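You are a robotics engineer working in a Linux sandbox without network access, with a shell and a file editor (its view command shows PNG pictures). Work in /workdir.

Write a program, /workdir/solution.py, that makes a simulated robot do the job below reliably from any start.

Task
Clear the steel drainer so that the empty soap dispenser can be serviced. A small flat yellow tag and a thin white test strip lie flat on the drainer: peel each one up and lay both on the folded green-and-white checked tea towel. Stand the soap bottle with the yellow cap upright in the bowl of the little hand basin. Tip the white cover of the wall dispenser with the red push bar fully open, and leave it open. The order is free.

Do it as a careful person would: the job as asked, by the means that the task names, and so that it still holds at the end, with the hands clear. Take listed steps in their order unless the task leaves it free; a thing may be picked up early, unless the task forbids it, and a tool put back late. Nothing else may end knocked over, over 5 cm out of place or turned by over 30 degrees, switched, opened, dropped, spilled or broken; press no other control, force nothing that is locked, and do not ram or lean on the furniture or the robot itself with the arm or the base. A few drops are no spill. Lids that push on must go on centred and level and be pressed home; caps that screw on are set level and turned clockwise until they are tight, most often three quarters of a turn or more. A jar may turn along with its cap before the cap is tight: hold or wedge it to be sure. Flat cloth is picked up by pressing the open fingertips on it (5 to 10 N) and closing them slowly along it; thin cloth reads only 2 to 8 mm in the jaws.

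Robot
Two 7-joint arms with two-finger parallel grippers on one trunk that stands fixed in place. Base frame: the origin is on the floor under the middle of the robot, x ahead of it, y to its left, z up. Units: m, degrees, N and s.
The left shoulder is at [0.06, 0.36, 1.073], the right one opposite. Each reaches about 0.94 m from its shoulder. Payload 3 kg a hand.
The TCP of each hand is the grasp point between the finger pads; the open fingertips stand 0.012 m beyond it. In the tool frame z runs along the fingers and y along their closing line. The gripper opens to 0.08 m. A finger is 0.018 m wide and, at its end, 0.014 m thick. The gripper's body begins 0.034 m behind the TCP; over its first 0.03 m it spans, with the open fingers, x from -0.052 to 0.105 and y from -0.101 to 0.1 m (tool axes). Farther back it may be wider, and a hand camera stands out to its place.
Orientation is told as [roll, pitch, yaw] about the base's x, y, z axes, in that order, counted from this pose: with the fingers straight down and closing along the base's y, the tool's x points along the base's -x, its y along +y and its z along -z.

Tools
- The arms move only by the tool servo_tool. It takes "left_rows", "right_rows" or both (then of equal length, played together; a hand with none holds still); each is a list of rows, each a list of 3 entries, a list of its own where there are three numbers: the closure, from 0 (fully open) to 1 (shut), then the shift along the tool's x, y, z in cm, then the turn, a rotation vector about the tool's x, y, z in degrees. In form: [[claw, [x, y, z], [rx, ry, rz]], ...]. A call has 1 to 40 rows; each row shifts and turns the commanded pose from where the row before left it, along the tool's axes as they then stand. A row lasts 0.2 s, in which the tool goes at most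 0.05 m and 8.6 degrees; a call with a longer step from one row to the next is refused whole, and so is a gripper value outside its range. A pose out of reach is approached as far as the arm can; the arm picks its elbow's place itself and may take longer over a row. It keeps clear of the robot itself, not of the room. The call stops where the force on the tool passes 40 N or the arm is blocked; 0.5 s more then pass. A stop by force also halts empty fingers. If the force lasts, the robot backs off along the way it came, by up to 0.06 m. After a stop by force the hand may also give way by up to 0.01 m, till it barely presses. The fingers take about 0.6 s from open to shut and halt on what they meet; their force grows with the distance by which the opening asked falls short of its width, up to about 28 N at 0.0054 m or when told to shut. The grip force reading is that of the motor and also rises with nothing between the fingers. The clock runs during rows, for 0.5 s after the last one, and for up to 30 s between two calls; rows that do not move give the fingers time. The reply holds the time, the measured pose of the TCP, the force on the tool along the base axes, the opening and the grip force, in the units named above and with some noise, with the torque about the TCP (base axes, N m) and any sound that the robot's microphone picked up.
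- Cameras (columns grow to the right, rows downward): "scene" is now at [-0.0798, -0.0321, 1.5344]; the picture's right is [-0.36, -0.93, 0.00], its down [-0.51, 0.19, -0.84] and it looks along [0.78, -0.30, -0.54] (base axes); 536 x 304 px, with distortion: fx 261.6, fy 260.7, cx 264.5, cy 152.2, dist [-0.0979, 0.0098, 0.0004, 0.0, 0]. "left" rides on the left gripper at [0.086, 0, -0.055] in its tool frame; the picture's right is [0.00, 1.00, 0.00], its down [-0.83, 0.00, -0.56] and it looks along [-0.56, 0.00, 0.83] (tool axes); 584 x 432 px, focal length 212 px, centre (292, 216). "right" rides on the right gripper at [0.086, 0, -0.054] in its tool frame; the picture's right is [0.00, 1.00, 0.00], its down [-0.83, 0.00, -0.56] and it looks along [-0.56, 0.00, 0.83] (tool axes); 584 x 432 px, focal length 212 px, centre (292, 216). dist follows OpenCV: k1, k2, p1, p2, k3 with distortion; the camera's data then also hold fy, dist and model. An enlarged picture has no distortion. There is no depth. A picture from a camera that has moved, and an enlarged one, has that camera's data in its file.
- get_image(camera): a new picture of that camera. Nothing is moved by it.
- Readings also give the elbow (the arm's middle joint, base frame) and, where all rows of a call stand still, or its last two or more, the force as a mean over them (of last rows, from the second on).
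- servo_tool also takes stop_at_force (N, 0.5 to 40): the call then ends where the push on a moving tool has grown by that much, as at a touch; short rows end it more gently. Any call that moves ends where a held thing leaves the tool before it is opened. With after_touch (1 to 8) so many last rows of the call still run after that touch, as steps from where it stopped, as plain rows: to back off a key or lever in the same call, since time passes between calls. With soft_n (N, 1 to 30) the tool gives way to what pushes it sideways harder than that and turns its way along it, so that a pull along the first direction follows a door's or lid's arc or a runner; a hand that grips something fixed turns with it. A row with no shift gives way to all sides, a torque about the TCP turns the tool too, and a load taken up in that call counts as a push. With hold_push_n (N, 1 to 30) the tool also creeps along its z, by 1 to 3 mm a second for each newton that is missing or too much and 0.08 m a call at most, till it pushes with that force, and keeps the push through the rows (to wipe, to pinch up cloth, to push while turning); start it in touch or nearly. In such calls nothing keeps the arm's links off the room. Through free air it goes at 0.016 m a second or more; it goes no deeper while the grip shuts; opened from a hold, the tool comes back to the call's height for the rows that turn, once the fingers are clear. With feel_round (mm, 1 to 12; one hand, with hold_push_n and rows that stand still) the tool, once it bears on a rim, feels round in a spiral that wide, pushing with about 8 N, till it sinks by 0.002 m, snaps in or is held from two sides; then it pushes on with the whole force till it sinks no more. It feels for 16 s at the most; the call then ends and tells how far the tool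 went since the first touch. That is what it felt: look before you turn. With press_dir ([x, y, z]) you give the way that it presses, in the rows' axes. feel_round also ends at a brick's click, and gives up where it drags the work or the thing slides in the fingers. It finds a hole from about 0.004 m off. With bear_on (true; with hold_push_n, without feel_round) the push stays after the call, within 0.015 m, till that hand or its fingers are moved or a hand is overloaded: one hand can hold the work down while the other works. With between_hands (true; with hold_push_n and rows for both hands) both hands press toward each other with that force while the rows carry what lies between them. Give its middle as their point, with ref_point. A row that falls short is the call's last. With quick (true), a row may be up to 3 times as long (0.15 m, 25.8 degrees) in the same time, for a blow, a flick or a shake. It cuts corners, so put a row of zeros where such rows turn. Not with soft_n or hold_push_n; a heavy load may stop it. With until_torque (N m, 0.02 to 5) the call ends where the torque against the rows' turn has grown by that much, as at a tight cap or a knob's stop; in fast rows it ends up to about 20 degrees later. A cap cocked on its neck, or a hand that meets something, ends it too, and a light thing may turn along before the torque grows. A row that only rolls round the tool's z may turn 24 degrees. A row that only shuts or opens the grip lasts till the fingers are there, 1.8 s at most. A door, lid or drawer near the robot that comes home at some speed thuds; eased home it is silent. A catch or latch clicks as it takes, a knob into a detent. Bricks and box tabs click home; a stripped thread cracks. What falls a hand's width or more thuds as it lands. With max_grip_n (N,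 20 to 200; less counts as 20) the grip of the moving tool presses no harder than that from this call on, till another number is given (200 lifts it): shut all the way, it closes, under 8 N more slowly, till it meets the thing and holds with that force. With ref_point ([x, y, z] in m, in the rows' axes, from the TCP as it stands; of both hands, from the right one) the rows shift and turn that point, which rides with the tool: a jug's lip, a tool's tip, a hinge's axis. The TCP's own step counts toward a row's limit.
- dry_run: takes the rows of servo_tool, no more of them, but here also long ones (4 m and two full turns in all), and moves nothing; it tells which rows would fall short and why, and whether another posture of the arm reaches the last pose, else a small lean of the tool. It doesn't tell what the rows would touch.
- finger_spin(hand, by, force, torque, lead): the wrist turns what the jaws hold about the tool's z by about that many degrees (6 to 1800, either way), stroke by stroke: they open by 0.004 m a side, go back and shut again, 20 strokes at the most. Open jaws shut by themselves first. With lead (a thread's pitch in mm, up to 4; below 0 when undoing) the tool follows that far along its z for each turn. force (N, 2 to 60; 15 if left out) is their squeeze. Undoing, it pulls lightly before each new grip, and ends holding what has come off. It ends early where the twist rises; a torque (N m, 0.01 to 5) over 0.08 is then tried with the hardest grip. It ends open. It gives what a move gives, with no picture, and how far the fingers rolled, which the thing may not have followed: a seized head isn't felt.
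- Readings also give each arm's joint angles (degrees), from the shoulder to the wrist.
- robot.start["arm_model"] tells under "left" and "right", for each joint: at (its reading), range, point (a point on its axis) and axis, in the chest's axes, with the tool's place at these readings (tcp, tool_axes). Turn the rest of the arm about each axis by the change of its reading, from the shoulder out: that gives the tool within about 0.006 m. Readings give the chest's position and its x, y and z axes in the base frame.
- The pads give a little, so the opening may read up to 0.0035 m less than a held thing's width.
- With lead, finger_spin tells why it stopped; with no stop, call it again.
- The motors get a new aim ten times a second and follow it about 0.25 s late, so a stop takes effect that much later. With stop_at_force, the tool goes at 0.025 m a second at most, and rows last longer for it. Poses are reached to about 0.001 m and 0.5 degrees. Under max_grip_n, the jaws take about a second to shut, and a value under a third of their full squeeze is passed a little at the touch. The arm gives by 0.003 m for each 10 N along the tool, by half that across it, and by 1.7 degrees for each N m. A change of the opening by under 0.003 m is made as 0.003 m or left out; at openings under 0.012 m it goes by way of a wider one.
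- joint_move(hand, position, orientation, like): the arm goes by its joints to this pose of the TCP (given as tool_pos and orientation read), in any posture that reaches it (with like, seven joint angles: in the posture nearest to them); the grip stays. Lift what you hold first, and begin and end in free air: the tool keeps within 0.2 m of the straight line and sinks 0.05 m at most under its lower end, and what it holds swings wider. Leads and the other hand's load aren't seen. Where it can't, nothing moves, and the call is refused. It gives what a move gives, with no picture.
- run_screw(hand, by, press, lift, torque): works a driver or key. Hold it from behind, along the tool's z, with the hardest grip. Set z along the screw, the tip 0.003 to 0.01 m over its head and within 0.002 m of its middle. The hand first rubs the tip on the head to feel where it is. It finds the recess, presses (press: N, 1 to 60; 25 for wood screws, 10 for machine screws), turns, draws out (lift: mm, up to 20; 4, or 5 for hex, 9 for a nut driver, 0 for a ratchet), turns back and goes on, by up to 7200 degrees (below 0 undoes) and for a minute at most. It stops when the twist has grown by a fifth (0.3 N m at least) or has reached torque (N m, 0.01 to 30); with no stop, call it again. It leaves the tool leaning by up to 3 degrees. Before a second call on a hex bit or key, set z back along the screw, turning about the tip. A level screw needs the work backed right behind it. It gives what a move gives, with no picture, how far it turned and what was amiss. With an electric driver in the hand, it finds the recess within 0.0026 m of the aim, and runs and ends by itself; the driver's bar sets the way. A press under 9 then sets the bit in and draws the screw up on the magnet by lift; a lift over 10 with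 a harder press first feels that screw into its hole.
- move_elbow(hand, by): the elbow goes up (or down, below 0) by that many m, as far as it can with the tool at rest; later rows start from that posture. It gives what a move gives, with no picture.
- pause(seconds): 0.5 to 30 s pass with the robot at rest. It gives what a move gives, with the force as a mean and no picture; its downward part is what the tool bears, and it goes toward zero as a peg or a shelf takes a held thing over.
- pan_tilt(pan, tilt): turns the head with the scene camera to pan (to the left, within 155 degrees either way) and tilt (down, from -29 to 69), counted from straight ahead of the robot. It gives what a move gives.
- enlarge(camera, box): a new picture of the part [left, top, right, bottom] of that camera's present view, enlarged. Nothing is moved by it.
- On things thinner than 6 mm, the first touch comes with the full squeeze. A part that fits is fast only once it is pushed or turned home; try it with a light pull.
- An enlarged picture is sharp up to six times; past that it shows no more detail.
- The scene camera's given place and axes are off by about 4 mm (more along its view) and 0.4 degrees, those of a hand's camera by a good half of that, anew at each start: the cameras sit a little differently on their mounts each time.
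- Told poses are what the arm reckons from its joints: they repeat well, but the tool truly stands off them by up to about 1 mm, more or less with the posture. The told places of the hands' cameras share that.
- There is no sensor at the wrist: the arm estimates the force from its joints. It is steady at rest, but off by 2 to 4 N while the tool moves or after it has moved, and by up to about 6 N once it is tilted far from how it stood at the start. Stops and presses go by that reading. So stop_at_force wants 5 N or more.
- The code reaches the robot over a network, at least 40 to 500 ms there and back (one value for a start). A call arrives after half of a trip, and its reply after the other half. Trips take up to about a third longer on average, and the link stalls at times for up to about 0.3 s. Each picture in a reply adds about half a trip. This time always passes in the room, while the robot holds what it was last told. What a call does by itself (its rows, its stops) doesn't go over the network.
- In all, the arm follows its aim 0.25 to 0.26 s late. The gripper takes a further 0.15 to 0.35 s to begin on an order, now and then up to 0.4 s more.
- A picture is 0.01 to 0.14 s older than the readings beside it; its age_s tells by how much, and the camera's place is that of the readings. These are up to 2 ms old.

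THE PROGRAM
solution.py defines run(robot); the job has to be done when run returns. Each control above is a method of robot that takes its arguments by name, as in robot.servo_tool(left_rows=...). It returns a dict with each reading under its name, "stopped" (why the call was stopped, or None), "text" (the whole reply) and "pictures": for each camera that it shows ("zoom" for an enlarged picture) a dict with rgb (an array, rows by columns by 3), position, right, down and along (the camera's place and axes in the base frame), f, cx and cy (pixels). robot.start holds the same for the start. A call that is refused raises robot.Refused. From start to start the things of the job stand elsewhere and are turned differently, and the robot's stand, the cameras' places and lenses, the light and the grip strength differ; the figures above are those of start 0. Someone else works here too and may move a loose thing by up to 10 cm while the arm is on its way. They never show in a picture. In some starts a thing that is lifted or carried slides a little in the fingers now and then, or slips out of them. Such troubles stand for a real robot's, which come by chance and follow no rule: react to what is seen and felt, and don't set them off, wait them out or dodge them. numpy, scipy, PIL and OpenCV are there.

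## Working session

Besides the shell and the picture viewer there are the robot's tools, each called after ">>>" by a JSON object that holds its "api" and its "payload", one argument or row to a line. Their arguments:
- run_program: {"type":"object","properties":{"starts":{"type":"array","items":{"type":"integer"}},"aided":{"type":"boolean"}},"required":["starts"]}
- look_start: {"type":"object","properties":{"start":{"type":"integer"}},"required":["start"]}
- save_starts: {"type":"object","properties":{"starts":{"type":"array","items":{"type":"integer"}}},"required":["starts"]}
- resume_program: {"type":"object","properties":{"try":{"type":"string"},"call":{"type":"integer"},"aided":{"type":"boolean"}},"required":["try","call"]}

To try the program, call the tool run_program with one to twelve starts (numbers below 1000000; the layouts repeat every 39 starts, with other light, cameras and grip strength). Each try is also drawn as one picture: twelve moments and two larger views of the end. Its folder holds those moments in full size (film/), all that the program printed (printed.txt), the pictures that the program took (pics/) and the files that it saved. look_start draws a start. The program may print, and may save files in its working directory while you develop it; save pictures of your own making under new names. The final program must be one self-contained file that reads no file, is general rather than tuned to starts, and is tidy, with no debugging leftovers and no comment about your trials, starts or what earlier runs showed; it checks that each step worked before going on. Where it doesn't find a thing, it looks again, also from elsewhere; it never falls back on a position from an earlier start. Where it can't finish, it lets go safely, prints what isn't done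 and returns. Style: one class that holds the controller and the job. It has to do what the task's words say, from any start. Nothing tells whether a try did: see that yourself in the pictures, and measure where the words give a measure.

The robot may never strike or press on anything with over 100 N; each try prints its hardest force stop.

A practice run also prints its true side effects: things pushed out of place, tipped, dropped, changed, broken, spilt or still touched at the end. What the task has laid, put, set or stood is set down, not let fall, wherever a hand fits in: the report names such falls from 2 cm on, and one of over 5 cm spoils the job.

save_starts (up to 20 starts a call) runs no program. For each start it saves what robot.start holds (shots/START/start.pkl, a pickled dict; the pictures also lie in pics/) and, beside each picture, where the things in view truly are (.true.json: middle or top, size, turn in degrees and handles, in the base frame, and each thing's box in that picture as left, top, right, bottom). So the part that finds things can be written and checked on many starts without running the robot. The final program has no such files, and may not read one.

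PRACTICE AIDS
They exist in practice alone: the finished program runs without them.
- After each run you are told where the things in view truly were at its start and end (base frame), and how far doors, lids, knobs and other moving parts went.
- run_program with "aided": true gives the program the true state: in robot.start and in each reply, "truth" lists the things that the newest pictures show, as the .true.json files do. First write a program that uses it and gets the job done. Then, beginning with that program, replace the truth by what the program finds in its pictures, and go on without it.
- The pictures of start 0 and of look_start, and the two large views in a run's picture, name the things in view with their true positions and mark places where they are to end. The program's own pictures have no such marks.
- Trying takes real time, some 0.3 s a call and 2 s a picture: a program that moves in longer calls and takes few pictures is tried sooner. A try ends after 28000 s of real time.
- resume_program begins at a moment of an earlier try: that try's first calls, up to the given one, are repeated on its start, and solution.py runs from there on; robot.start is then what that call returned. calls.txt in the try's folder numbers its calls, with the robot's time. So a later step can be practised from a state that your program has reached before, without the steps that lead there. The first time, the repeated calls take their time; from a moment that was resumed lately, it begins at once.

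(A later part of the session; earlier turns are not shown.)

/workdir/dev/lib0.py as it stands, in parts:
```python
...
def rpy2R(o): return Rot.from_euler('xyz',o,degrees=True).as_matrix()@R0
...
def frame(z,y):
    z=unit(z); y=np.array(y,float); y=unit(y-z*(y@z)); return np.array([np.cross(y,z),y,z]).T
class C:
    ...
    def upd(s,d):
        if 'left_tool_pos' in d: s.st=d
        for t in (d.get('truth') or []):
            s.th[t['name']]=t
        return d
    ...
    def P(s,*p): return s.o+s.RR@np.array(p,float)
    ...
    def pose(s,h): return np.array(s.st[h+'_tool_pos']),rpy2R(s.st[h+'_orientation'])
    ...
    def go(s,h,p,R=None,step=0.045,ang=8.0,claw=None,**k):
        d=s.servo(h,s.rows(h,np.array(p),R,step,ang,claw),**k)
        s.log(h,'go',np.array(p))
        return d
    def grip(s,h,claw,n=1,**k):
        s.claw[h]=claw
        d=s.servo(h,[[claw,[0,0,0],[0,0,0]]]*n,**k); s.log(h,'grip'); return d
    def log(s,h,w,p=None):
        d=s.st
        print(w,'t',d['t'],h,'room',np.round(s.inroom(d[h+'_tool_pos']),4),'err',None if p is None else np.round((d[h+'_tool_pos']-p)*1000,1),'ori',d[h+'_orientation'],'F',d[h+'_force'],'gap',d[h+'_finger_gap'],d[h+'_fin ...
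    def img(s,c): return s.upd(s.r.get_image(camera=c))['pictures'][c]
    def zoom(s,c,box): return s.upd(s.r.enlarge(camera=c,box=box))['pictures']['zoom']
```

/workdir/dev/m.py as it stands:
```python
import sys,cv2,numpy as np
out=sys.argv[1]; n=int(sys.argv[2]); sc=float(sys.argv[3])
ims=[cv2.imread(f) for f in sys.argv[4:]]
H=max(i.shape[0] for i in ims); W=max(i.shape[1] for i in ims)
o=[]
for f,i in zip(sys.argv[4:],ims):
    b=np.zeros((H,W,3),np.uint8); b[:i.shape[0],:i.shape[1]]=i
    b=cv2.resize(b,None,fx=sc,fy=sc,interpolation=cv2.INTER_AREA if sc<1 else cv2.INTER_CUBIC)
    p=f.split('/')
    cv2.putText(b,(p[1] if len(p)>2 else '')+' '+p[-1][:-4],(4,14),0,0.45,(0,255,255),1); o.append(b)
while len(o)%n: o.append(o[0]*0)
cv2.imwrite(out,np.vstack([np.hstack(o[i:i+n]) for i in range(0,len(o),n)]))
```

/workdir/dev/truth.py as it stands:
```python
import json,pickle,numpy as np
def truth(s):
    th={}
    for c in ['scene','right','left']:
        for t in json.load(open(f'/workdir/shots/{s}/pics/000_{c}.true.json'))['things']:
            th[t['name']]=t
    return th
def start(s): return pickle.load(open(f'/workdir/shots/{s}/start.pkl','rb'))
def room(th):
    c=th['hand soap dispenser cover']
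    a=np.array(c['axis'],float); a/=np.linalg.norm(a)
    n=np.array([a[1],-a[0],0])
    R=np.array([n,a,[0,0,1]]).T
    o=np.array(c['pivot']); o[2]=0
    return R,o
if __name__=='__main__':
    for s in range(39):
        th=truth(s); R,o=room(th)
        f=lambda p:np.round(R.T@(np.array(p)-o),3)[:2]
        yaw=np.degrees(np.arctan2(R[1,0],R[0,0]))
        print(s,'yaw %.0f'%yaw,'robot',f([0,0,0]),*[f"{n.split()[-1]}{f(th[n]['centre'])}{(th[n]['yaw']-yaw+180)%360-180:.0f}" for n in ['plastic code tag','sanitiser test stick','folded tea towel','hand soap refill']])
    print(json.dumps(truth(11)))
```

View /workdir/view/a.png

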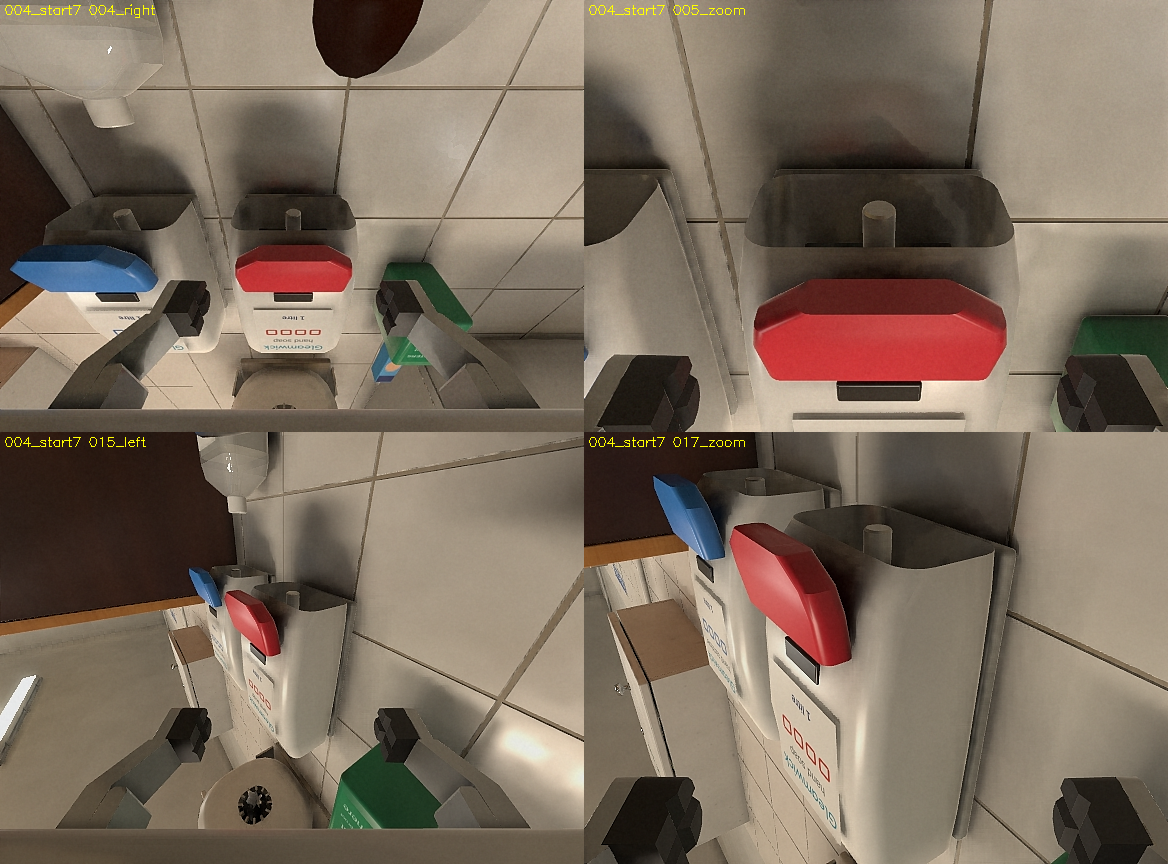

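```bash
cd /workdir; cat > dev/geo.py <<'E'
import json,pickle,numpy as np,cv2,glob
from truth import *
def project(c,P):
    d=np.asarray(P,float)-c['position']
    z=d@c['along']; x=d@c['right']/z; y=d@c['down']/z
    r2=x*x+y*y
    if 'dist' in c:
        k1,k2,p1,p2,k3=c['dist']; k=1+k1*r2+k2*r2**2+k3*r2**3
        x,y=x*k+2*p1*x*y+p2*(r2+2*x*x), y*k+p1*(r2+2*y*y)+2*p2*x*y
    uv=np.stack([c['f']*x+c['cx'],c.get('fy',c['f'])*y+c['cy']],-1)
    uv[(z<0.02)|(r2>4)]=-1e4
    return uv
def ray(c,uv):
    uv=np.asarray(uv,float).reshape(-1,1,2)
    K=np.array([[c['f'],0,c['cx']],[0,c.get('fy',c['f']),c['cy']],[0,0,1]])
    n=cv2.undistortPoints(uv,K,np.array(c.get('dist',np.zeros(5)),float)).reshape(-1,2)
    d=n[:,:1]*c['right']+n[:,1:]*c['down']+c['along']
    return d/np.linalg.norm(d,axis=1,keepdims=True)
def toroom(c,R,o):
    c=dict(c); c['position']=R.T@(np.array(c['position'])-o)
    for k in ['right','down','along']: c[k]=R.T@np.array(c[k])
    return c
def load(path,s=None):
    c=json.load(open(path[:-4]+'.json')); c={k:(np.array(v) if isinstance(v,list) else v) for k,v in c.items()}
    c['rgb']=cv2.imread(path)[:,:,::-1].copy()
    return c if s is None else toroom(c,*room(truth(s)))
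def startcams(s):
    R,o=room(truth(s)); return {k:toroom(v,R,o) for k,v in start(s)['pictures'].items()}
def tri(obs):
    A=np.zeros((3,3)); b=np.zeros(3)
    for c,uv in obs:
        d=ray(c,uv)[0]; M=np.eye(3)-np.outer(d,d); A+=M; b+=M@c['position']
    p=np.linalg.solve(A,b)
    return p,[np.round(project(c,p[None])[0]-uv,1).tolist() for c,uv in obs]
def warp(c,G):
    uv=project(c,G.reshape(-1,3)).reshape(G.shape[:2]+(2,)).astype(np.float32)
    im=cv2.remap(c['rgb'],uv[...,0],uv[...,1],cv2.INTER_LINEAR).astype(np.float32)
    h,w=c['rgb'].shape[:2]
    im[(uv[...,0]<0)|(uv[...,1]<0)|(uv[...,0]>w-1)|(uv[...,1]>h-1)]=np.nan
    return im
def ortho(cams,ax,val,ur,vr,res,tick=0.1):
    # ax: fixed axis; picture right = -Y (or +X for ax=1), up = X (ax=2) or Z
    u=np.arange(ur[0],ur[1],res*np.sign(ur[1]-ur[0])); v=np.arange(vr[0],vr[1],res*np.sign(vr[1]-vr[0]))
    U,V=np.meshgrid(u,v); K=np.full_like(U,val)
    G=np.stack({2:[V,U,K],0:[K,U,V],1:[U,K,V]}[ax],-1)
    st=np.array([warp(c,G).astype(np.float16) for c in cams])
    import warnings; warnings.simplefilter('ignore')
    im=np.concatenate([np.nanmedian(st[:,i:i+50].astype(np.float32),0) for i in range(0,len(v),50)])
    im=np.nan_to_num(im).astype(np.uint8)[:,:,::-1].copy()
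    for t in np.arange(np.ceil(min(ur)/tick),max(ur)/tick)*tick:
        x=int(round(abs(t-ur[0])/res)); cv2.line(im,(x,0),(x,8),(0,255,255),1); cv2.putText(im,'%.2f'%t,(x-12,20),0,0.35,(0,255,255),1)
        for s in np.arange(np.ceil(min(vr)/tick),max(vr)/tick)*tick: cv2.circle(im,(x,int(round(abs(s-vr[0])/res))),1,(0,255,0),-1)
    for t in np.arange(np.ceil(min(vr)/tick),max(vr)/tick)*tick:
        y=int(round(abs(t-vr[0])/res)); cv2.line(im,(0,y),(8,y),(0,255,255),1); cv2.putText(im,'%.2f'%t,(10,y+4),0,0.35,(0,255,255),1)
    return im
E
cd dev; python3 -c "
from geo import *
cams=[startcams(s)['scene'] for s in range(39)]
a=ortho(cams,2,0.912,(1.3,-0.6),(0.15,-0.85),0.002)
b=ortho(cams,0,0.0,(1.3,-0.6),(1.8,0.7),0.002)
cv2.imwrite('../view/a.png',np.vstack([b,a]))
"
```

```text
(no output)
```

View /workdir/view/a.png

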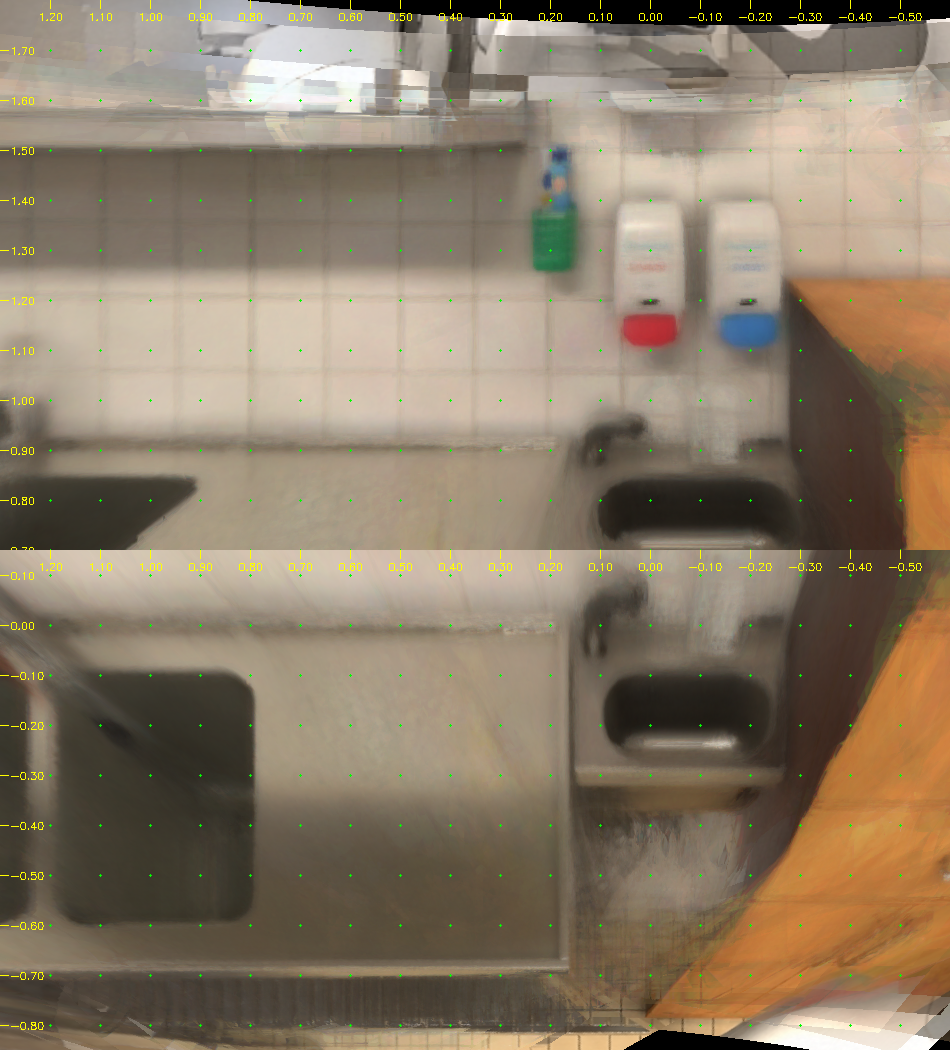

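```bash
cd /workdir/dev; python3 -c "
from geo import *
cams=[startcams(s)['scene'] for s in range(39)]
cr=[startcams(s)['right'] for s in range(39)]+[startcams(s)['left'] for s in range(39)]
a=ortho(cams,2,1.24,(0.2,-1.0),(0.1,-0.8),0.002)
a2=ortho(cr,2,1.24,(0.2,-1.0),(0.1,-0.8),0.002)
b=ortho(cams,0,-0.36,(1.0,-0.2),(1.9,1.3),0.002)
b2=ortho([load('../runs/003_start7/pics/015_right.png',7)],2,0.89,(0.25,-0.35),(0.0,-0.3),0.001,0.05)
cv2.imwrite('../view/a.png',np.vstack([np.hstack([a,a2]),np.hstack([b[:300,:600],b2[:300,:600]])]))
a=load('../runs/004_start7/pics/005_zoom.png',7); b=load('../runs/004_start7/pics/017_zoom.png',7)
print(a['position'],b['position'])
o=np.array([584,0]); o2=np.array([584,432])
for n,pa,pb in [('nozzle tip',(879,208),(877,529)),('bar top left(+Y) front',(992,380),(822,665)),('window corner',(918,398),(815,684)),('plate corner +Y',(975,170),(1015,548)),('bar bottom +Y',(950,280),(768,524)),('shell +Y back',(997,186),(995,551))]:
    print(n,tri([(a,np.array(pa)-o),(b,np.array(pb)-o2)]))
"
```

```text
[-2.2500e-01 -1.0000e-03  1.0362e+00] [-0.1861  0.2084  1.088 ]
nozzle tip (array([-3.88067907e-02,  4.16292807e-04,  1.15750757e+00]), [[0.1, -0.9], [-0.4, 0.7]])
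bar top left(+Y) front (array([-0.10320145,  0.04792429,  1.20107146]), [[-0.2, -3.5], [-2.1, 2.2]])
window corner (array([-0.09229275,  0.01908456,  1.23138807]), [[-0.0, -1.1], [-0.7, 0.7]])
plate corner +Y (array([0.01092465, 0.0567709 , 1.16248302]), [[0.4, -2.3], [-1.4, 2.3]])
bar bottom +Y (array([-0.11149899,  0.02351361,  1.13920918]), [[-0.0, 0.5], [0.2, -0.3]])
shell +Y back (array([-0.01342165,  0.06373025,  1.15846491]), [[0.6, -3.3], [-2.0, 3.2]])
```

View /workdir/view/a.png

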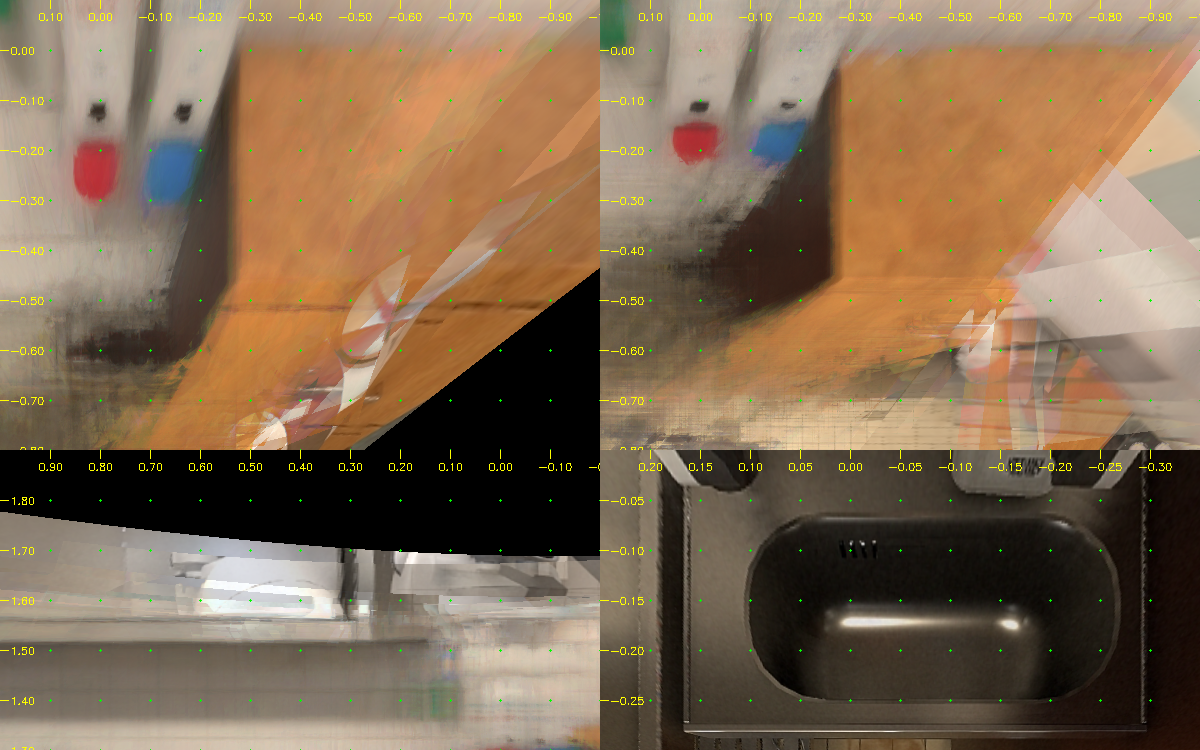

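```bash
cd /workdir; cat dev/lib0.py > solution.py; cat >> solution.py <<'E'
def run(robot):
    c=C(robot); c.room()
    c.go('left',[0.45,0.45,1.35])
    h='right'
    c.go(h,[0.36,-0.05,1.30])
    c.upd(robot.pan_tilt(pan=-5,tilt=20))
    c.zoom('scene',[160,60,360,260])
    c.go(h,[0.36,-0.05,1.30],rpy2R([0,0,80]))
    c.zoom('scene',[160,60,360,260])
    c.go(h,[0.36,-0.05,1.42],rpy2R([0,0,80]),claw=1)
    c.zoom('scene',[160,60,360,260])
    c.go(h,[0.36,-0.05,1.42],rpy2R([0,0,0]),claw=1)
    c.zoom('scene',[160,60,360,260])
    c.img('right')
    c.go(h,[0.4,-0.35,1.42],rpy2R([0,0,0]),claw=0)
    for pan,tilt in [(0,-5),(-35,5),(35,0)]:
        c.upd(robot.pan_tilt(pan=pan,tilt=tilt)); c.img('scene')
E
```

```text
(no output)
```

>>> {"api": "run_program", "payload": {
  "starts": [7],
  "aided": true
}}

```text
start 7: the program ran to its end; ended at 25 s after 18 calls; force stops 0; side effects: none; picture: runs/005_start7/film.png
truly, at the start (base frame, m): plastic code tag middle [0.604, 0.078, 0.913], turned 51.0 degrees; folded tea towel middle [0.748, 0.235, 0.92], turned -62.0 degrees; sanitiser test stick middle [0.366, 0.135, 0.914], turned 179.0 degrees; hand soap refill middle [0.516, 0.27, 0.984], turned 149.0 degrees; hand basin top [0.768, -0.287, 0.78], turned -90.0 degrees; hand soap dispenser cover middle [0.879, -0.208, 1.306], turned to 0.0 degrees (shut 0.0, open 85.0)
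truly, at the end (base frame, m): plastic code tag middle [0.604, 0.078, 0.913], turned 51.0 degrees; folded tea towel middle [0.748, 0.235, 0.92], turned -62.0 degrees; sanitiser test stick middle [0.366, 0.135, 0.914], turned 179.0 degrees; hand soap refill middle [0.516, 0.27, 0.984], turned 149.0 degrees; hand basin top [0.768, -0.287, 0.78], turned -90.0 degrees; hand soap dispenser cover middle [0.879, -0.208, 1.306], turned to 0.0 degrees (shut 0.0, open 85.0)
truly, parts that move: hand soap dispenser cover turns from 0 (shut) to 85 (open) degrees: 0 at the start, 0 to 0 on the way, 0 at the end
go t 2.5 left room [-0.4872  0.6577  1.3501] err [-0.2 -0.3  0.1] ori [-0.2, 0.1, -0.1] F [-0.1, 2.2, 0.1] gap 0.0799 0.0 stop None
go t 4.5 right room [-0.5776  0.1579  1.3005] err [-0.6 -0.1  0.5] ori [-0.1, 0.1, 0.0] F [0.4, -1.0, 1.2] gap 0.0799 0.0 stop None
go t 9.5 right room [-0.5765  0.1584  1.3005] err [0.5 0.4 0.5] ori [0.2, 0.0, 80.1] F [0.0, -0.6, 0.5] gap 0.0799 0.0 stop None
go t 11.4 right room [-0.5778  0.1584  1.4195] err [-0.8  0.4 -0.5] ori [-0.3, -0.4, 79.9] F [-1.0, -0.5, -0.3] gap 0.0 27.2 stop None
go t 14.8 right room [-0.576   0.1572  1.4196] err [ 1.  -0.8 -0.4] ori [-0.4, 0.0, -0.2] F [-0.8, -0.3, 0.5] gap 0.0 27.1 stop None
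go t 18.0 right room [-0.5368 -0.1411  1.4194] err [ 0.2  0.9 -0.6] ori [0.2, 0.0, 0.4] F [-0.2, 0.2, 1.7] gap 0.0799 0.1 stop None
```

```bash
cd /workdir; P=$(ls -d runs/* | tail -1)/pics; ls $P | grep png | tr '\n' ' '; python3 dev/m.py view/a.png 3 1 $(ls $P/*.png | grep -v 000_ )
```

```text
000_left.png 000_right.png 000_scene.png 005_zoom.png 007_zoom.png 010_zoom.png 012_zoom.png 013_right.png 017_scene.png 019_scene.png 021_scene.png 
```

View /workdir/view/a.png

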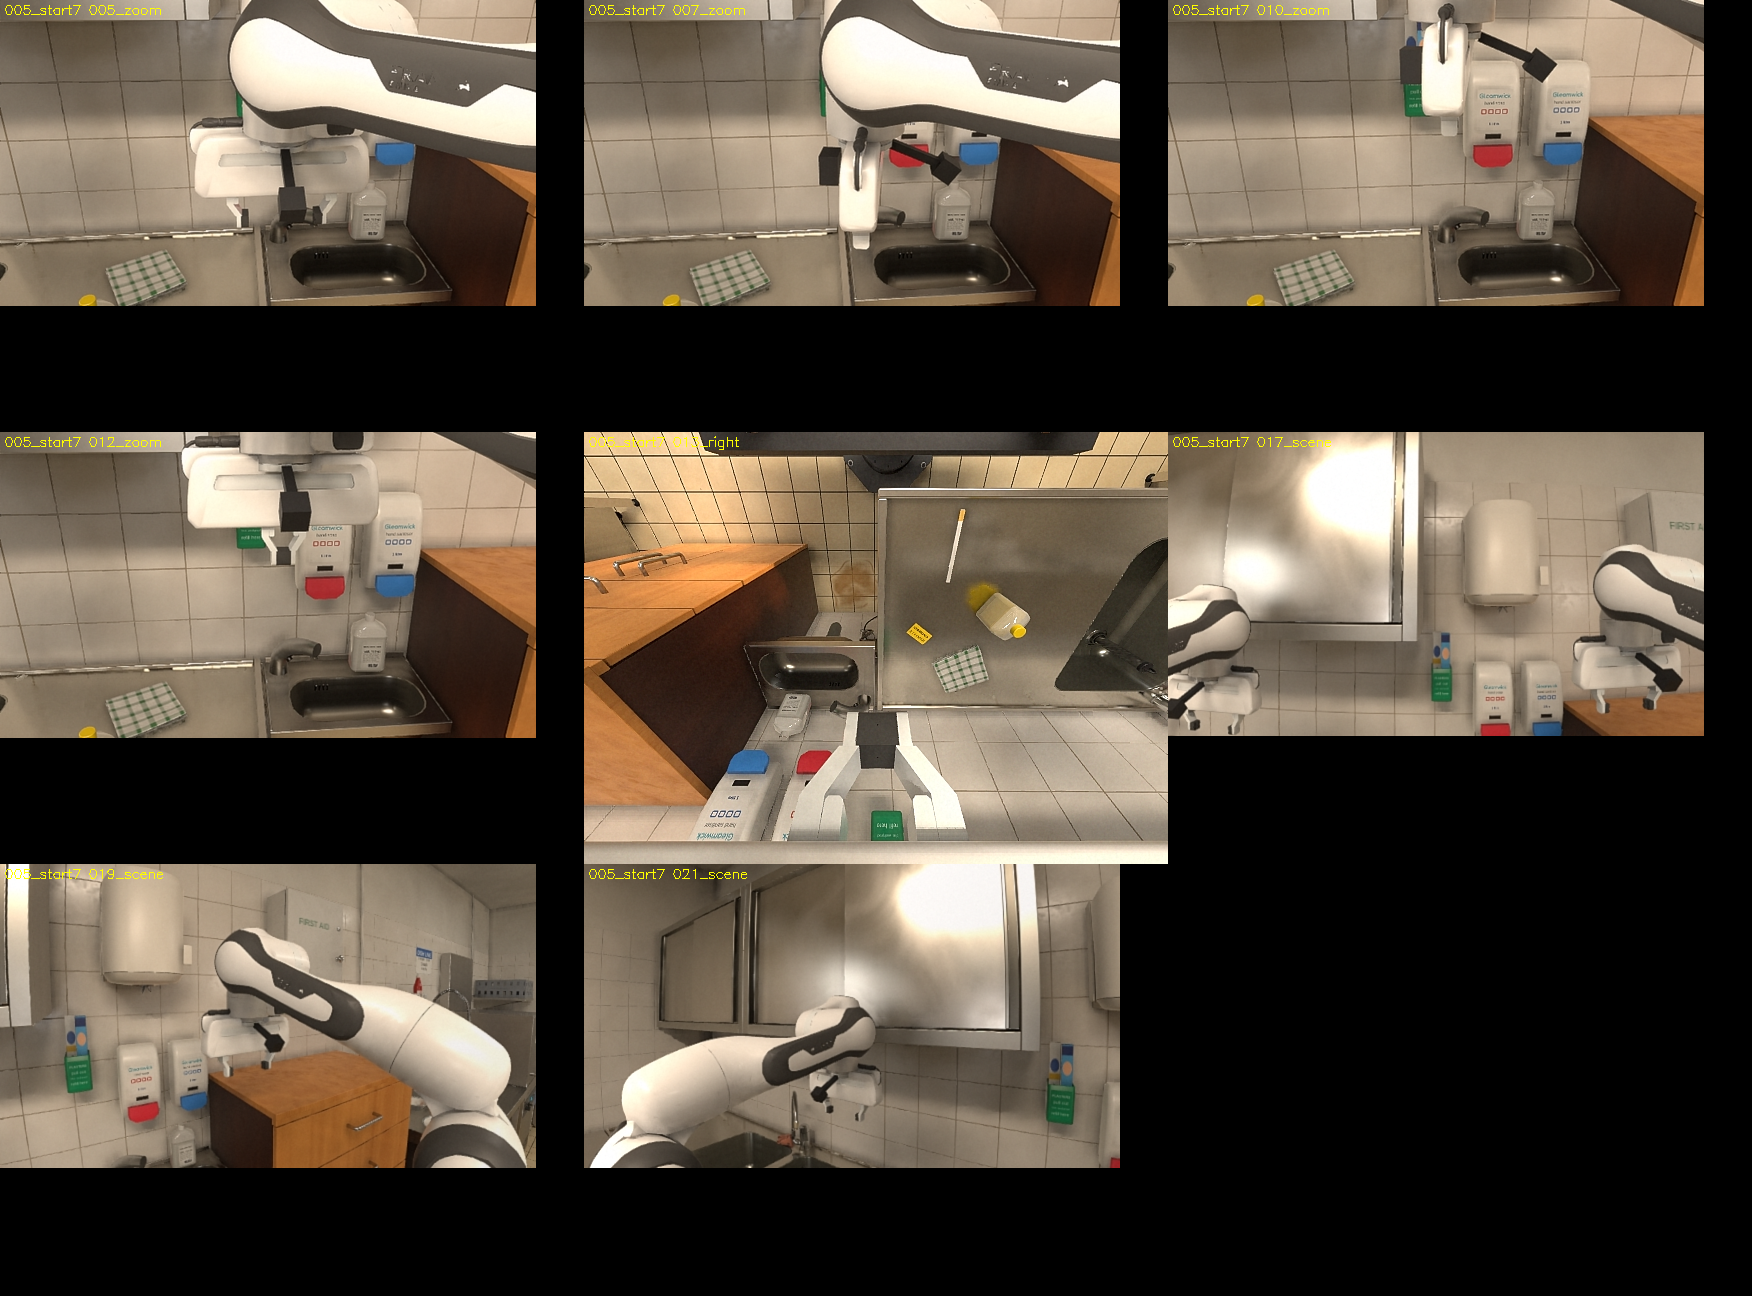

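```bash
cd /workdir; cat dev/lib0.py > solution.py; cat >> solution.py <<'E'
def down(yaw): return rpy2R([0,0,(yaw+90)%180-90])
def show(c,n):
    t=c.th[n]; print('   ',n,t['centre'],t.get('yaw'),t.get('tilt'),t.get('size'),t.get('now'))
def run(robot):
    c=C(robot); c.room()
    tw=c.th['folded tea towel']
    for h,n,w,off in [('right','sanitiser test stick',0.03,0.03),('right','plastic code tag',0.056,-0.025)]:
        t=c.th[n]; p=np.array(t['centre']); R=down(t['yaw'])
        c.go(h,[p[0],p[1],1.10],R,claw=1-w/0.08)
        c.go(h,[p[0],p[1],1.00],R)
        c.img(h)
        c.go(h,[p[0],p[1],0.935],R)
        c.img(h)
        d=c.go(h,[p[0],p[1],0.915],R,step=0.002,stop_at_force=5); print(d['text'].split('\n')[0], [k for k in d if k not in robot.start])
        c.img(h)
        c.grip(h,1,n=4)
        c.img(h); show(c,n)
        c.go(h,[p[0],p[1],0.97],R,step=0.01)
        c.img(h); show(c,n)
        q=np.array(tw['centre'])+[0,off,0]
        R=Rot.from_euler('z',np.degrees(np.arctan2(q[1]+0.36,q[0]-0.06)),degrees=True).as_matrix()@rpy2R([0,-25,0])
        c.go(h,[p[0],p[1]-0.05,1.10],R)
        c.img(h); show(c,n)
        c.go(h,[p[0],p[1],0.97],down(t['yaw']))
        c.go(h,[p[0],p[1],0.93],down(t['yaw']))
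        c.go(h,[p[0],p[1],0.915],down(t['yaw']),step=0.002,stop_at_force=5)
        c.grip(h,1-w/0.08,n=2)
        c.go(h,[p[0],p[1],1.10])
        c.img(h); show(c,n)
E
```

```text
(no output)
```

>>> {"api": "run_program", "payload": {
  "starts": [7],
  "aided": true
}}

```text
start 7: the program ran to its end; ended at 139 s after 48 calls; force stops 0; side effects: none; picture: runs/006_start7/film.png
truly, at the start (base frame, m): plastic code tag middle [0.604, 0.078, 0.913], turned 51.0 degrees; folded tea towel middle [0.748, 0.235, 0.92], turned -62.0 degrees; sanitiser test stick middle [0.366, 0.135, 0.914], turned 179.0 degrees; hand soap refill middle [0.516, 0.27, 0.984], turned 149.0 degrees; hand basin top [0.768, -0.287, 0.78], turned -90.0 degrees; hand soap dispenser cover middle [0.879, -0.208, 1.306], turned to 0.0 degrees (shut 0.0, open 85.0)
truly, at the end (base frame, m): plastic code tag middle [0.605, 0.079, 0.913], turned 51.0 degrees; folded tea towel middle [0.748, 0.235, 0.92], turned -62.0 degrees; sanitiser test stick middle [0.366, 0.135, 0.914], turned 179.0 degrees; hand soap refill middle [0.516, 0.27, 0.984], turned 149.0 degrees; hand basin top [0.768, -0.287, 0.78], turned -90.0 degrees; hand soap dispenser cover middle [0.879, -0.208, 1.306], turned to 0.0 degrees (shut 0.0, open 85.0); blue plaster pack middle [0.878, -0.042, 1.397], turned -90.0 degrees; wound wipe pack middle [0.915, -0.013, 1.398], turned -90.0 degrees
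truly, parts that move: hand soap dispenser cover turns from 0 (shut) to 85 (open) degrees: 0 at the start, 0 to 0 on the way, 0 at the end; hand soap push bar slides from 0 (shut) to 12 (open) mm: -0 at the start, -0 to -0 on the way, -0 at the end
  0.1946  1.3206] err [ -33.5 -148.4  220.6] ori [0.0, 0.0, -0.5] F [-1.0, -1.1, 0.0] gap 0.0301 0.1 stop None
    sanitiser test stick [0.366, 0.135, 0.914] 179.0 0 [0.16, 0.01, 0.004] None
go t 116.0 right room [-0.3333  0.2866  1.1007] err [-0.3  0.6  0.7] ori [-0.2, 0.0, 51.0] F [-2.1, 0.3, 0.9] gap 0.056 0.0 stop None
go t 117.6 right room [-0.3326  0.286   0.9988] err [ 0.4  0.  -1.2] ori [0.1, 0.2, 50.9] F [0.7, -1.5, 0.9] gap 0.056 0.2 stop None
go t 119.3 right room [-0.333   0.2859  0.9361] err [ 0.  -0.1  1.1] ori [0.0, -0.4, 51.4] F [-0.3, -1.1, 1.2] gap 0.056 0.0 stop None
go t 122.4 right room [-0.3335  0.2864  0.9241] err [-0.5  0.4  9.1] ori [0.0, 0.1, 50.8] F [-0.6, 0.1, 1.2] gap 0.056 0.2 stop stopped in row 9 (right hand): the force on the tool changed by as much as was asked; the commanded pose now lies on the row's line, as far along as the tool got
t: 122.4 ["right joints allow a turn about the tool's z of", 'stopped in row 9 (right hand)']
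grip t 125.0 right room [-0.3334  0.2864  0.9242] err None ori [0.1, 0.1, 50.8] F [0.0, 0.0, 0.9] gap 0.0389 34.6 stop None
    plastic code tag [0.604, 0.078, 0.913] 51.0 0 [0.07, 0.04, 0.002] None
go t 127.3 right room [-0.3327  0.2857  0.9701] err [ 0.3 -0.3  0.1] ori [0.1, 0.1, 50.8] F [-0.9, -1.2, 0.6] gap 0.0389 34.9 stop None
    plastic code tag [0.605, 0.078, 0.959] 51.0 0 [0.07, 0.04, 0.002] None
go t 129.4 right room [-0.3329  0.2361  1.0996] err [ 0.1  0.1 -0.4] ori [0.0, -24.9, 40.0] F [-0.8, -0.8, 0.7] gap 0.0389 34.9 stop None
    plastic code tag [0.608, 0.031, 1.09] 40.0 25 [0.07, 0.04, 0.002] None
go t 131.6 right room [-0.3325  0.2856  0.9715] err [ 0.5 -0.4  1.5] ori [0.0, -0.2, 50.8] F [-0.6, -1.6, 1.4] gap 0.0389 34.6 stop None
go t 132.8 right room [-0.3335  0.2864  0.9294] err [-0.5  0.4 -0.6] ori [0.0, -0.2, 50.8] F [-0.8, -0.2, 0.1] gap 0.0389 35.4 stop None
go t 134.8 right room [-0.3326  0.2868  0.9244] err [0.4 0.8 9.4] ori [-0.1, 0.1, 51.1] F [-0.8, 0.7, 1.1] gap 0.0389 34.8 stop stopped in row 6 (right hand): the force on the tool changed by as much as was asked; the commanded pose now lies on the row's line, as far along as the tool got
grip t 136.5 right room [-0.3326  0.2868  0.9244] err None ori [-0.1, 0.1, 51.1] F [-1.2, 0.5, 0.5] gap 0.0558 0.1 stop None
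go t 138.1 right room [-0.3337  0.2852  1.0998] err [-0.7 -0.8 -0.2] ori [-0.1, 0.0, 51.1] F [-1.4, -0.7, 0.3] gap 0.0558 0.0 stop None
    plastic code tag [0.605, 0.079, 0.913] 51.0 0 [0.07, 0.04, 0.002] None
```

```bash
cd /workdir; D=$(ls -d runs/* | tail -1); P=$D/pics; cat $D/printed.txt; ls $P | grep png | tr '\n' ' '; python3 dev/m.py view/a.png 4 0.75 $(ls $P/*.png | grep -v 000_ | sed -n '1p;2p;4p;5p;8p;9p;11p;12p')
```

```text
go t 1.9 right room [-0.605   0.1945  1.3224] err [ -34.  -148.5  222.4] ori [-0.1, 0.0, -0.2] F [-0.7, -0.2, 0.9] gap 0.0301 0.0 stop None
go t 2.9 right room [-0.6046  0.1945  1.3222] err [ -33.6 -148.5  322.2] ori [0.0, 0.0, -0.2] F [0.1, -0.1, 0.4] gap 0.0301 0.1 stop None
go t 4.5 right room [-0.6044  0.1946  1.3207] err [ -33.4 -148.4  385.7] ori [0.0, 0.0, -0.2] F [-1.1, -0.3, -0.2] gap 0.0301 0.0 stop None
go t 53.4 right room [-0.6045  0.1945  1.3206] err [ -33.5 -148.5  405.6] ori [0.0, 0.0, -0.2] F [-1.2, -0.3, -0.2] gap 0.0301 0.1 stop None
t: 53.4 ["right joints allow a turn about the tool's z of"]
grip t 56.1 right room [-0.6045  0.1946  1.3206] err None ori [0.0, 0.0, -0.5] F [-0.8, -1.0, 0.1] gap 0.0 26.5 stop None
    sanitiser test stick [0.366, 0.135, 0.914] 179.0 0 [0.16, 0.01, 0.004] None
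go t 57.7 right room [-0.6045  0.1946  1.3206] err [ -33.5 -148.4  350.6] ori [0.0, 0.0, -0.5] F [-0.8, -1.0, 0.2] gap 0.0 26.8 stop None
    sanitiser test stick [0.366, 0.135, 0.914] 179.0 0 [0.16, 0.01, 0.004] None
go t 59.2 right room [-0.6045  0.1946  1.3206] err [-33.5 -98.4 220.6] ori [0.0, 0.0, -0.5] F [-0.8, -1.0, 0.1] gap 0.0 26.9 stop None
    sanitiser test stick [0.366, 0.135, 0.914] 179.0 0 [0.16, 0.01, 0.004] None
go t 60.7 right room [-0.6045  0.1946  1.3206] err [ -33.5 -148.4  350.6] ori [0.0, 0.0, -0.5] F [-0.9, -1.0, 0.1] gap 0.0 26.6 stop None
go t 61.8 right room [-0.6045  0.1946  1.3206] err [ -33.5 -148.4  390.6] ori [0.0, 0.0, -0.5] F [-0.9, -1.0, 0.1] gap 0.0 26.5 stop None
go t 110.2 right room [-0.6045  0.1946  1.3206] err [ -33.5 -148.4  405.6] ori [0.0, 0.0, -0.5] F [-0.9, -1.2, 0.1] gap 0.0 26.4 stop None
grip t 111.8 right room [-0.6045  0.1946  1.3206] err None ori [0.0, 0.0, -0.5] F [-1.0, -1.1, 0.1] gap 0.0301 0.1 stop None
go t 112.9 right room [-0.6045  0.1946  1.3206] err [ -33.5 -148.4  220.6] ori [0.0, 0.0, -0.5] F [-1.0, -1.1, 0.0] gap 0.0301 0.1 stop None
    sanitiser test stick [0.366, 0.135, 0.914] 179.0 0 [0.16, 0.01, 0.004] None
go t 116.0 right room [-0.3333  0.2866  1.1007] err [-0.3  0.6  0.7] ori [-0.2, 0.0, 51.0] F [-2.1, 0.3, 0.9] gap 0.056 0.0 stop None
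go t 117.6 right room [-0.3326  0.286   0.9988] err [ 0.4  0.  -1.2] ori [0.1, 0.2, 50.9] F [0.7, -1.5, 0.9] gap 0.056 0.2 stop None
go t 119.3 right room [-0.333   0.2859  0.9361] err [ 0.  -0.1  1.1] ori [0.0, -0.4, 51.4] F [-0.3, -1.1, 1.2] gap 0.056 0.0 stop None
go t 122.4 right room [-0.3335  0.2864  0.9241] err [-0.5  0.4  9.1] ori [0.0, 0.1, 50.8] F [-0.6, 0.1, 1.2] gap 0.056 0.2 stop stopped in row 9 (right hand): the force on the tool changed by as much as was asked; the commanded pose now lies on the row's line, as far along as the tool got
t: 122.4 ["right joints allow a turn about the tool's z of", 'stopped in row 9 (right hand)']
grip t 125.0 right room [-0.3334  0.2864  0.9242] err None ori [0.1, 0.1, 50.8] F [0.0, 0.0, 0.9] gap 0.0389 34.6 stop None
    plastic code tag [0.604, 0.078, 0.913] 51.0 0 [0.07, 0.04, 0.002] None
go t 127.3 right room [-0.3327  0.2857  0.9701] err [ 0.3 -0.3  0.1] ori [0.1, 0.1, 50.8] F [-0.9, -1.2, 0.6] gap 0.0389 34.9 stop None
    plastic code tag [0.605, 0.078, 0.959] 51.0 0 [0.07, 0.04, 0.002] None
go t 129.4 right room [-0.3329  0.2361  1.0996] err [ 0.1  0.1 -0.4] ori [0.0, -24.9, 40.0] F [-0.8, -0.8, 0.7] gap 0.0389 34.9 stop None
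    plastic code tag [0.608, 0.031, 1.09] 40.0 25 [0.07, 0.04, 0.002] None
go t 131.6 right room [-0.3325  0.2856  0.9715] err [ 0.5 -0.4  1.5] ori [0.0, -0.2, 50.8] F [-0.6, -1.6, 1.4] gap 0.0389 34.6 stop None
go t 132.8 right room [-0.3335  0.2864  0.9294] err [-0.5  0.4 -0.6] ori [0.0, -0.2, 50.8] F [-0.8, -0.2, 0.1] gap 0.0389 35.4 stop None
go t 134.8 right room [-0.3326  0.2868  0.9244] err [0.4 0.8 9.4] ori [-0.1, 0.1, 51.1] F [-0.8, 0.7, 1.1] gap 0.0389 34.8 stop stopped in row 6 (right hand): the force on the tool changed by as much as was asked; the commanded pose now lies on the row's line, as far along as the tool got
grip t 136.5 right room [-0.3326  0.2868  0.9244] err None ori [-0.1, 0.1, 51.1] F [-1.2, 0.5, 0.5] gap 0.0558 0.1 stop None
go t 138.1 right room [-0.3337  0.2852  1.0998] err [-0.7 -0.8 -0.2] ori [-0.1, 0.0, 51.1] F [-1.4, -0.7, 0.3] gap 0.0558 0.0 stop None
    plastic code tag [0.605, 0.079, 0.913] 51.0 0 [0.07, 0.04, 0.002] None
000_left.png 000_right.png 000_scene.png 003_right.png 005_right.png 017_right.png 020_right.png 022_right.png 024_right.png 042_right.png 045_right.png 048_right.png 050_right.png 053_right.png 055_right.png 057_right.png 064_right.png 
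```

View /workdir/view/a.png

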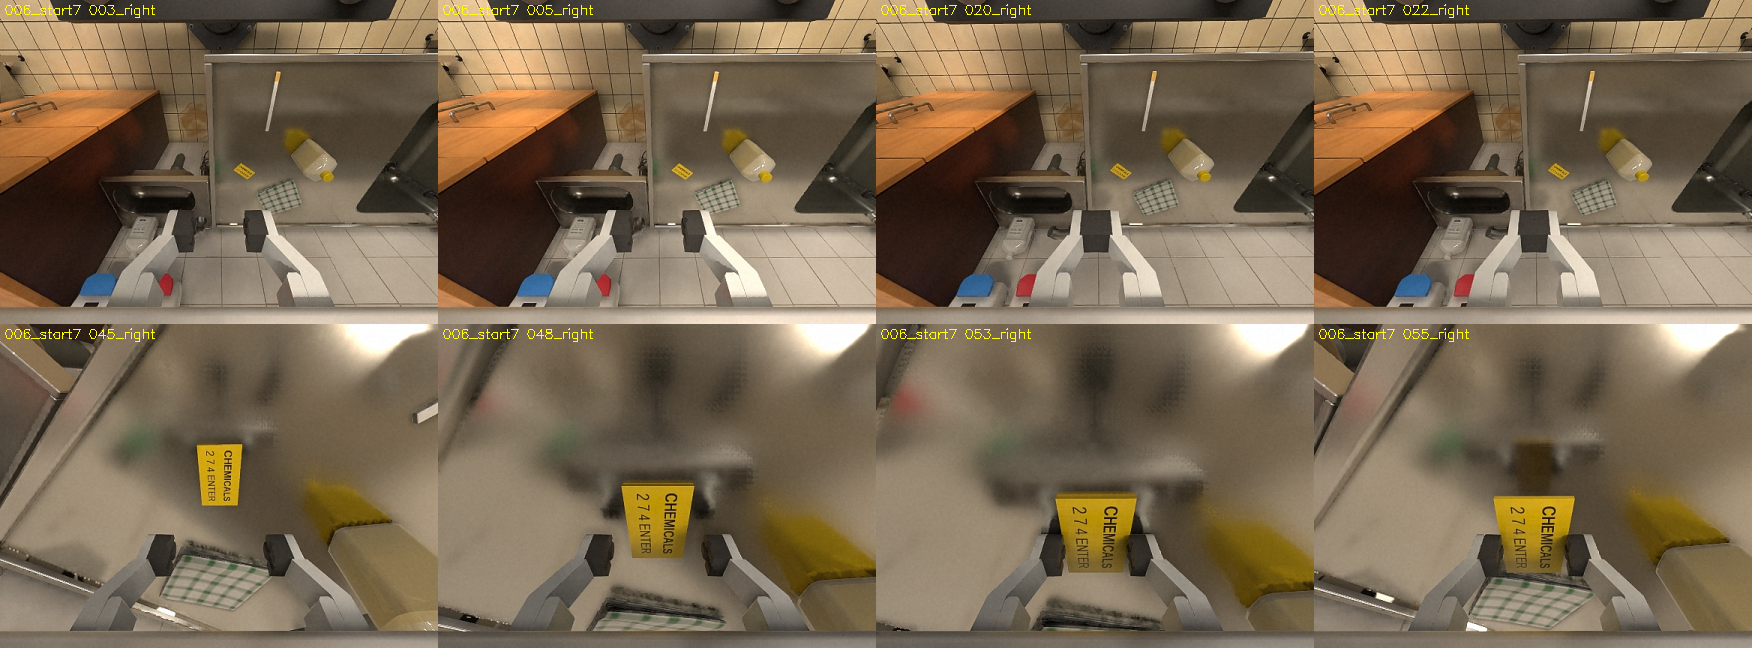

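```bash
cd /workdir/dev; python3 -c "
from geo import *
a=load('../runs/004_start7/pics/005_zoom.png',7); b=load('../runs/004_start7/pics/017_zoom.png',7)
ims=[ortho([c],2,1.16,(0.1,-0.1),(0.04,-0.14),0.0005,0.02) for c in (a,b)]
ims.append(ortho([b],1,0.062,(0.04,-0.16),(1.30,1.12),0.0005,0.02))
f=load('../runs/003_start7/pics/008_right.png',7)
ims.append(ortho([f],0,-0.105,(0.1,-0.1),(1.30,1.12),0.0005,0.02))
t=load('../runs/005_start7/pics/013_right.png',7)
ims2=[ortho([t],2,0.928,(0.55,0.33),(-0.09,-0.29),0.0005,0.02)[:360,:400]]
cv2.imwrite('../view/a.png',np.hstack([i[:360,:400] for i in ims+ims2]))
"
```

```text
(no output)
```

View /workdir/view/a.png

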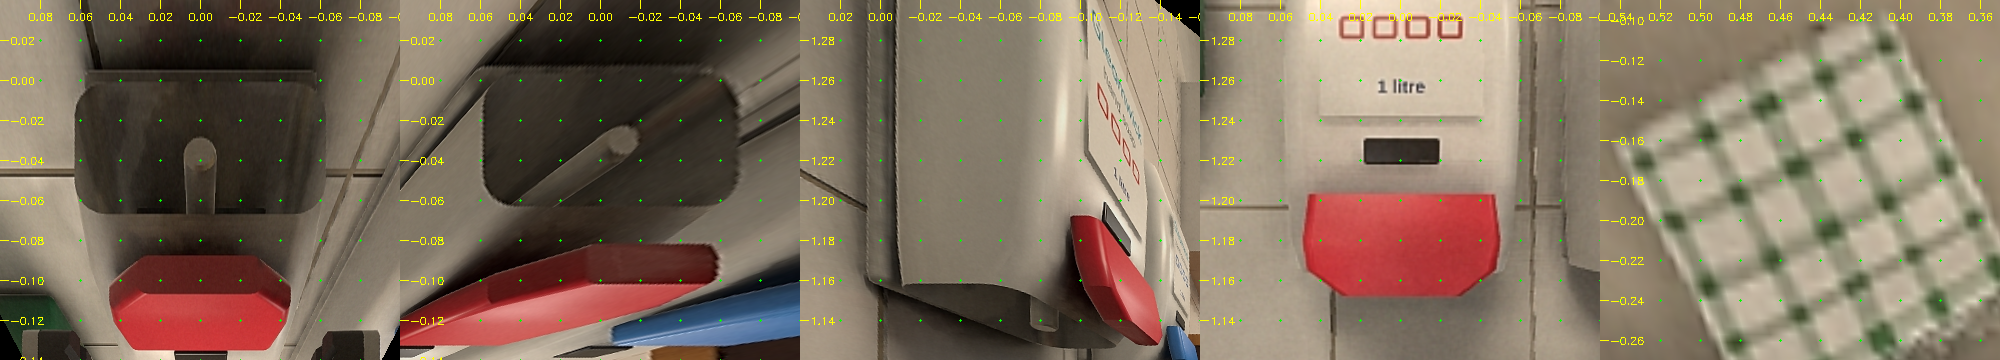

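```bash
cd /workdir; python3 - <<'E'
s=open('dev/lib0.py').read()
s=s.replace("""d[h+'_finger_force'],'stop',d['stopped'])""","""d[h+'_finger_force'],'q',d[h+'_joint angles'],'stop',d['stopped'],[l for l in d['text'].split('\\n') if not l.startswith(('left_','right_','t:','chest','head','right joints allow','left joints allow','stopped in'))])""")
open('dev/lib0.py','w').write(s)
E
cat dev/lib0.py > solution.py; cat >> solution.py <<'E'
def run(robot):
    c=C(robot); c.room()
    h='right'
    R=frame(c.V(1,0,0),c.V(0,1,0))
    c.go(h,c.P(-0.35,-0.0,1.25),frame(c.V(1,0,-0.5),c.V(0,1,0)),claw=1)
    c.go(h,c.P(-0.17,0.0,1.13),R)
    c.go(h,c.P(-0.088,0.0,1.13),R,step=0.02)
    c.img(h)
    c.go(h,c.P(-0.088,0.0,1.155),R,step=0.002,stop_at_force=5)
    for th in [1,2,4,6,10,15,20,30,40]:
        a=np.radians(th)
        x,z=-0.088,-0.245
        p=c.P(x*np.cos(a)+z*np.sin(a),0,1.398+z*np.cos(a)-x*np.sin(a)-0.009)
        c.go(h,p,R,step=0.01)
        c.img(h)
        print('   ',th,c.th['hand soap dispenser cover']['now'],c.th['hand soap push bar'])
    c.go(h,c.pose(h)[0]+c.V(-0.02,0,-0.04),R,step=0.01)
    c.go(h,c.pose(h)[0]+c.V(-0.1,0,0),R)
    c.upd(robot.pause(seconds=3))
    c.img(h)
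    print('   ',th,c.th['hand soap dispenser cover']['now'],c.th['hand soap push bar'])
E
```

```text
(no output)
```

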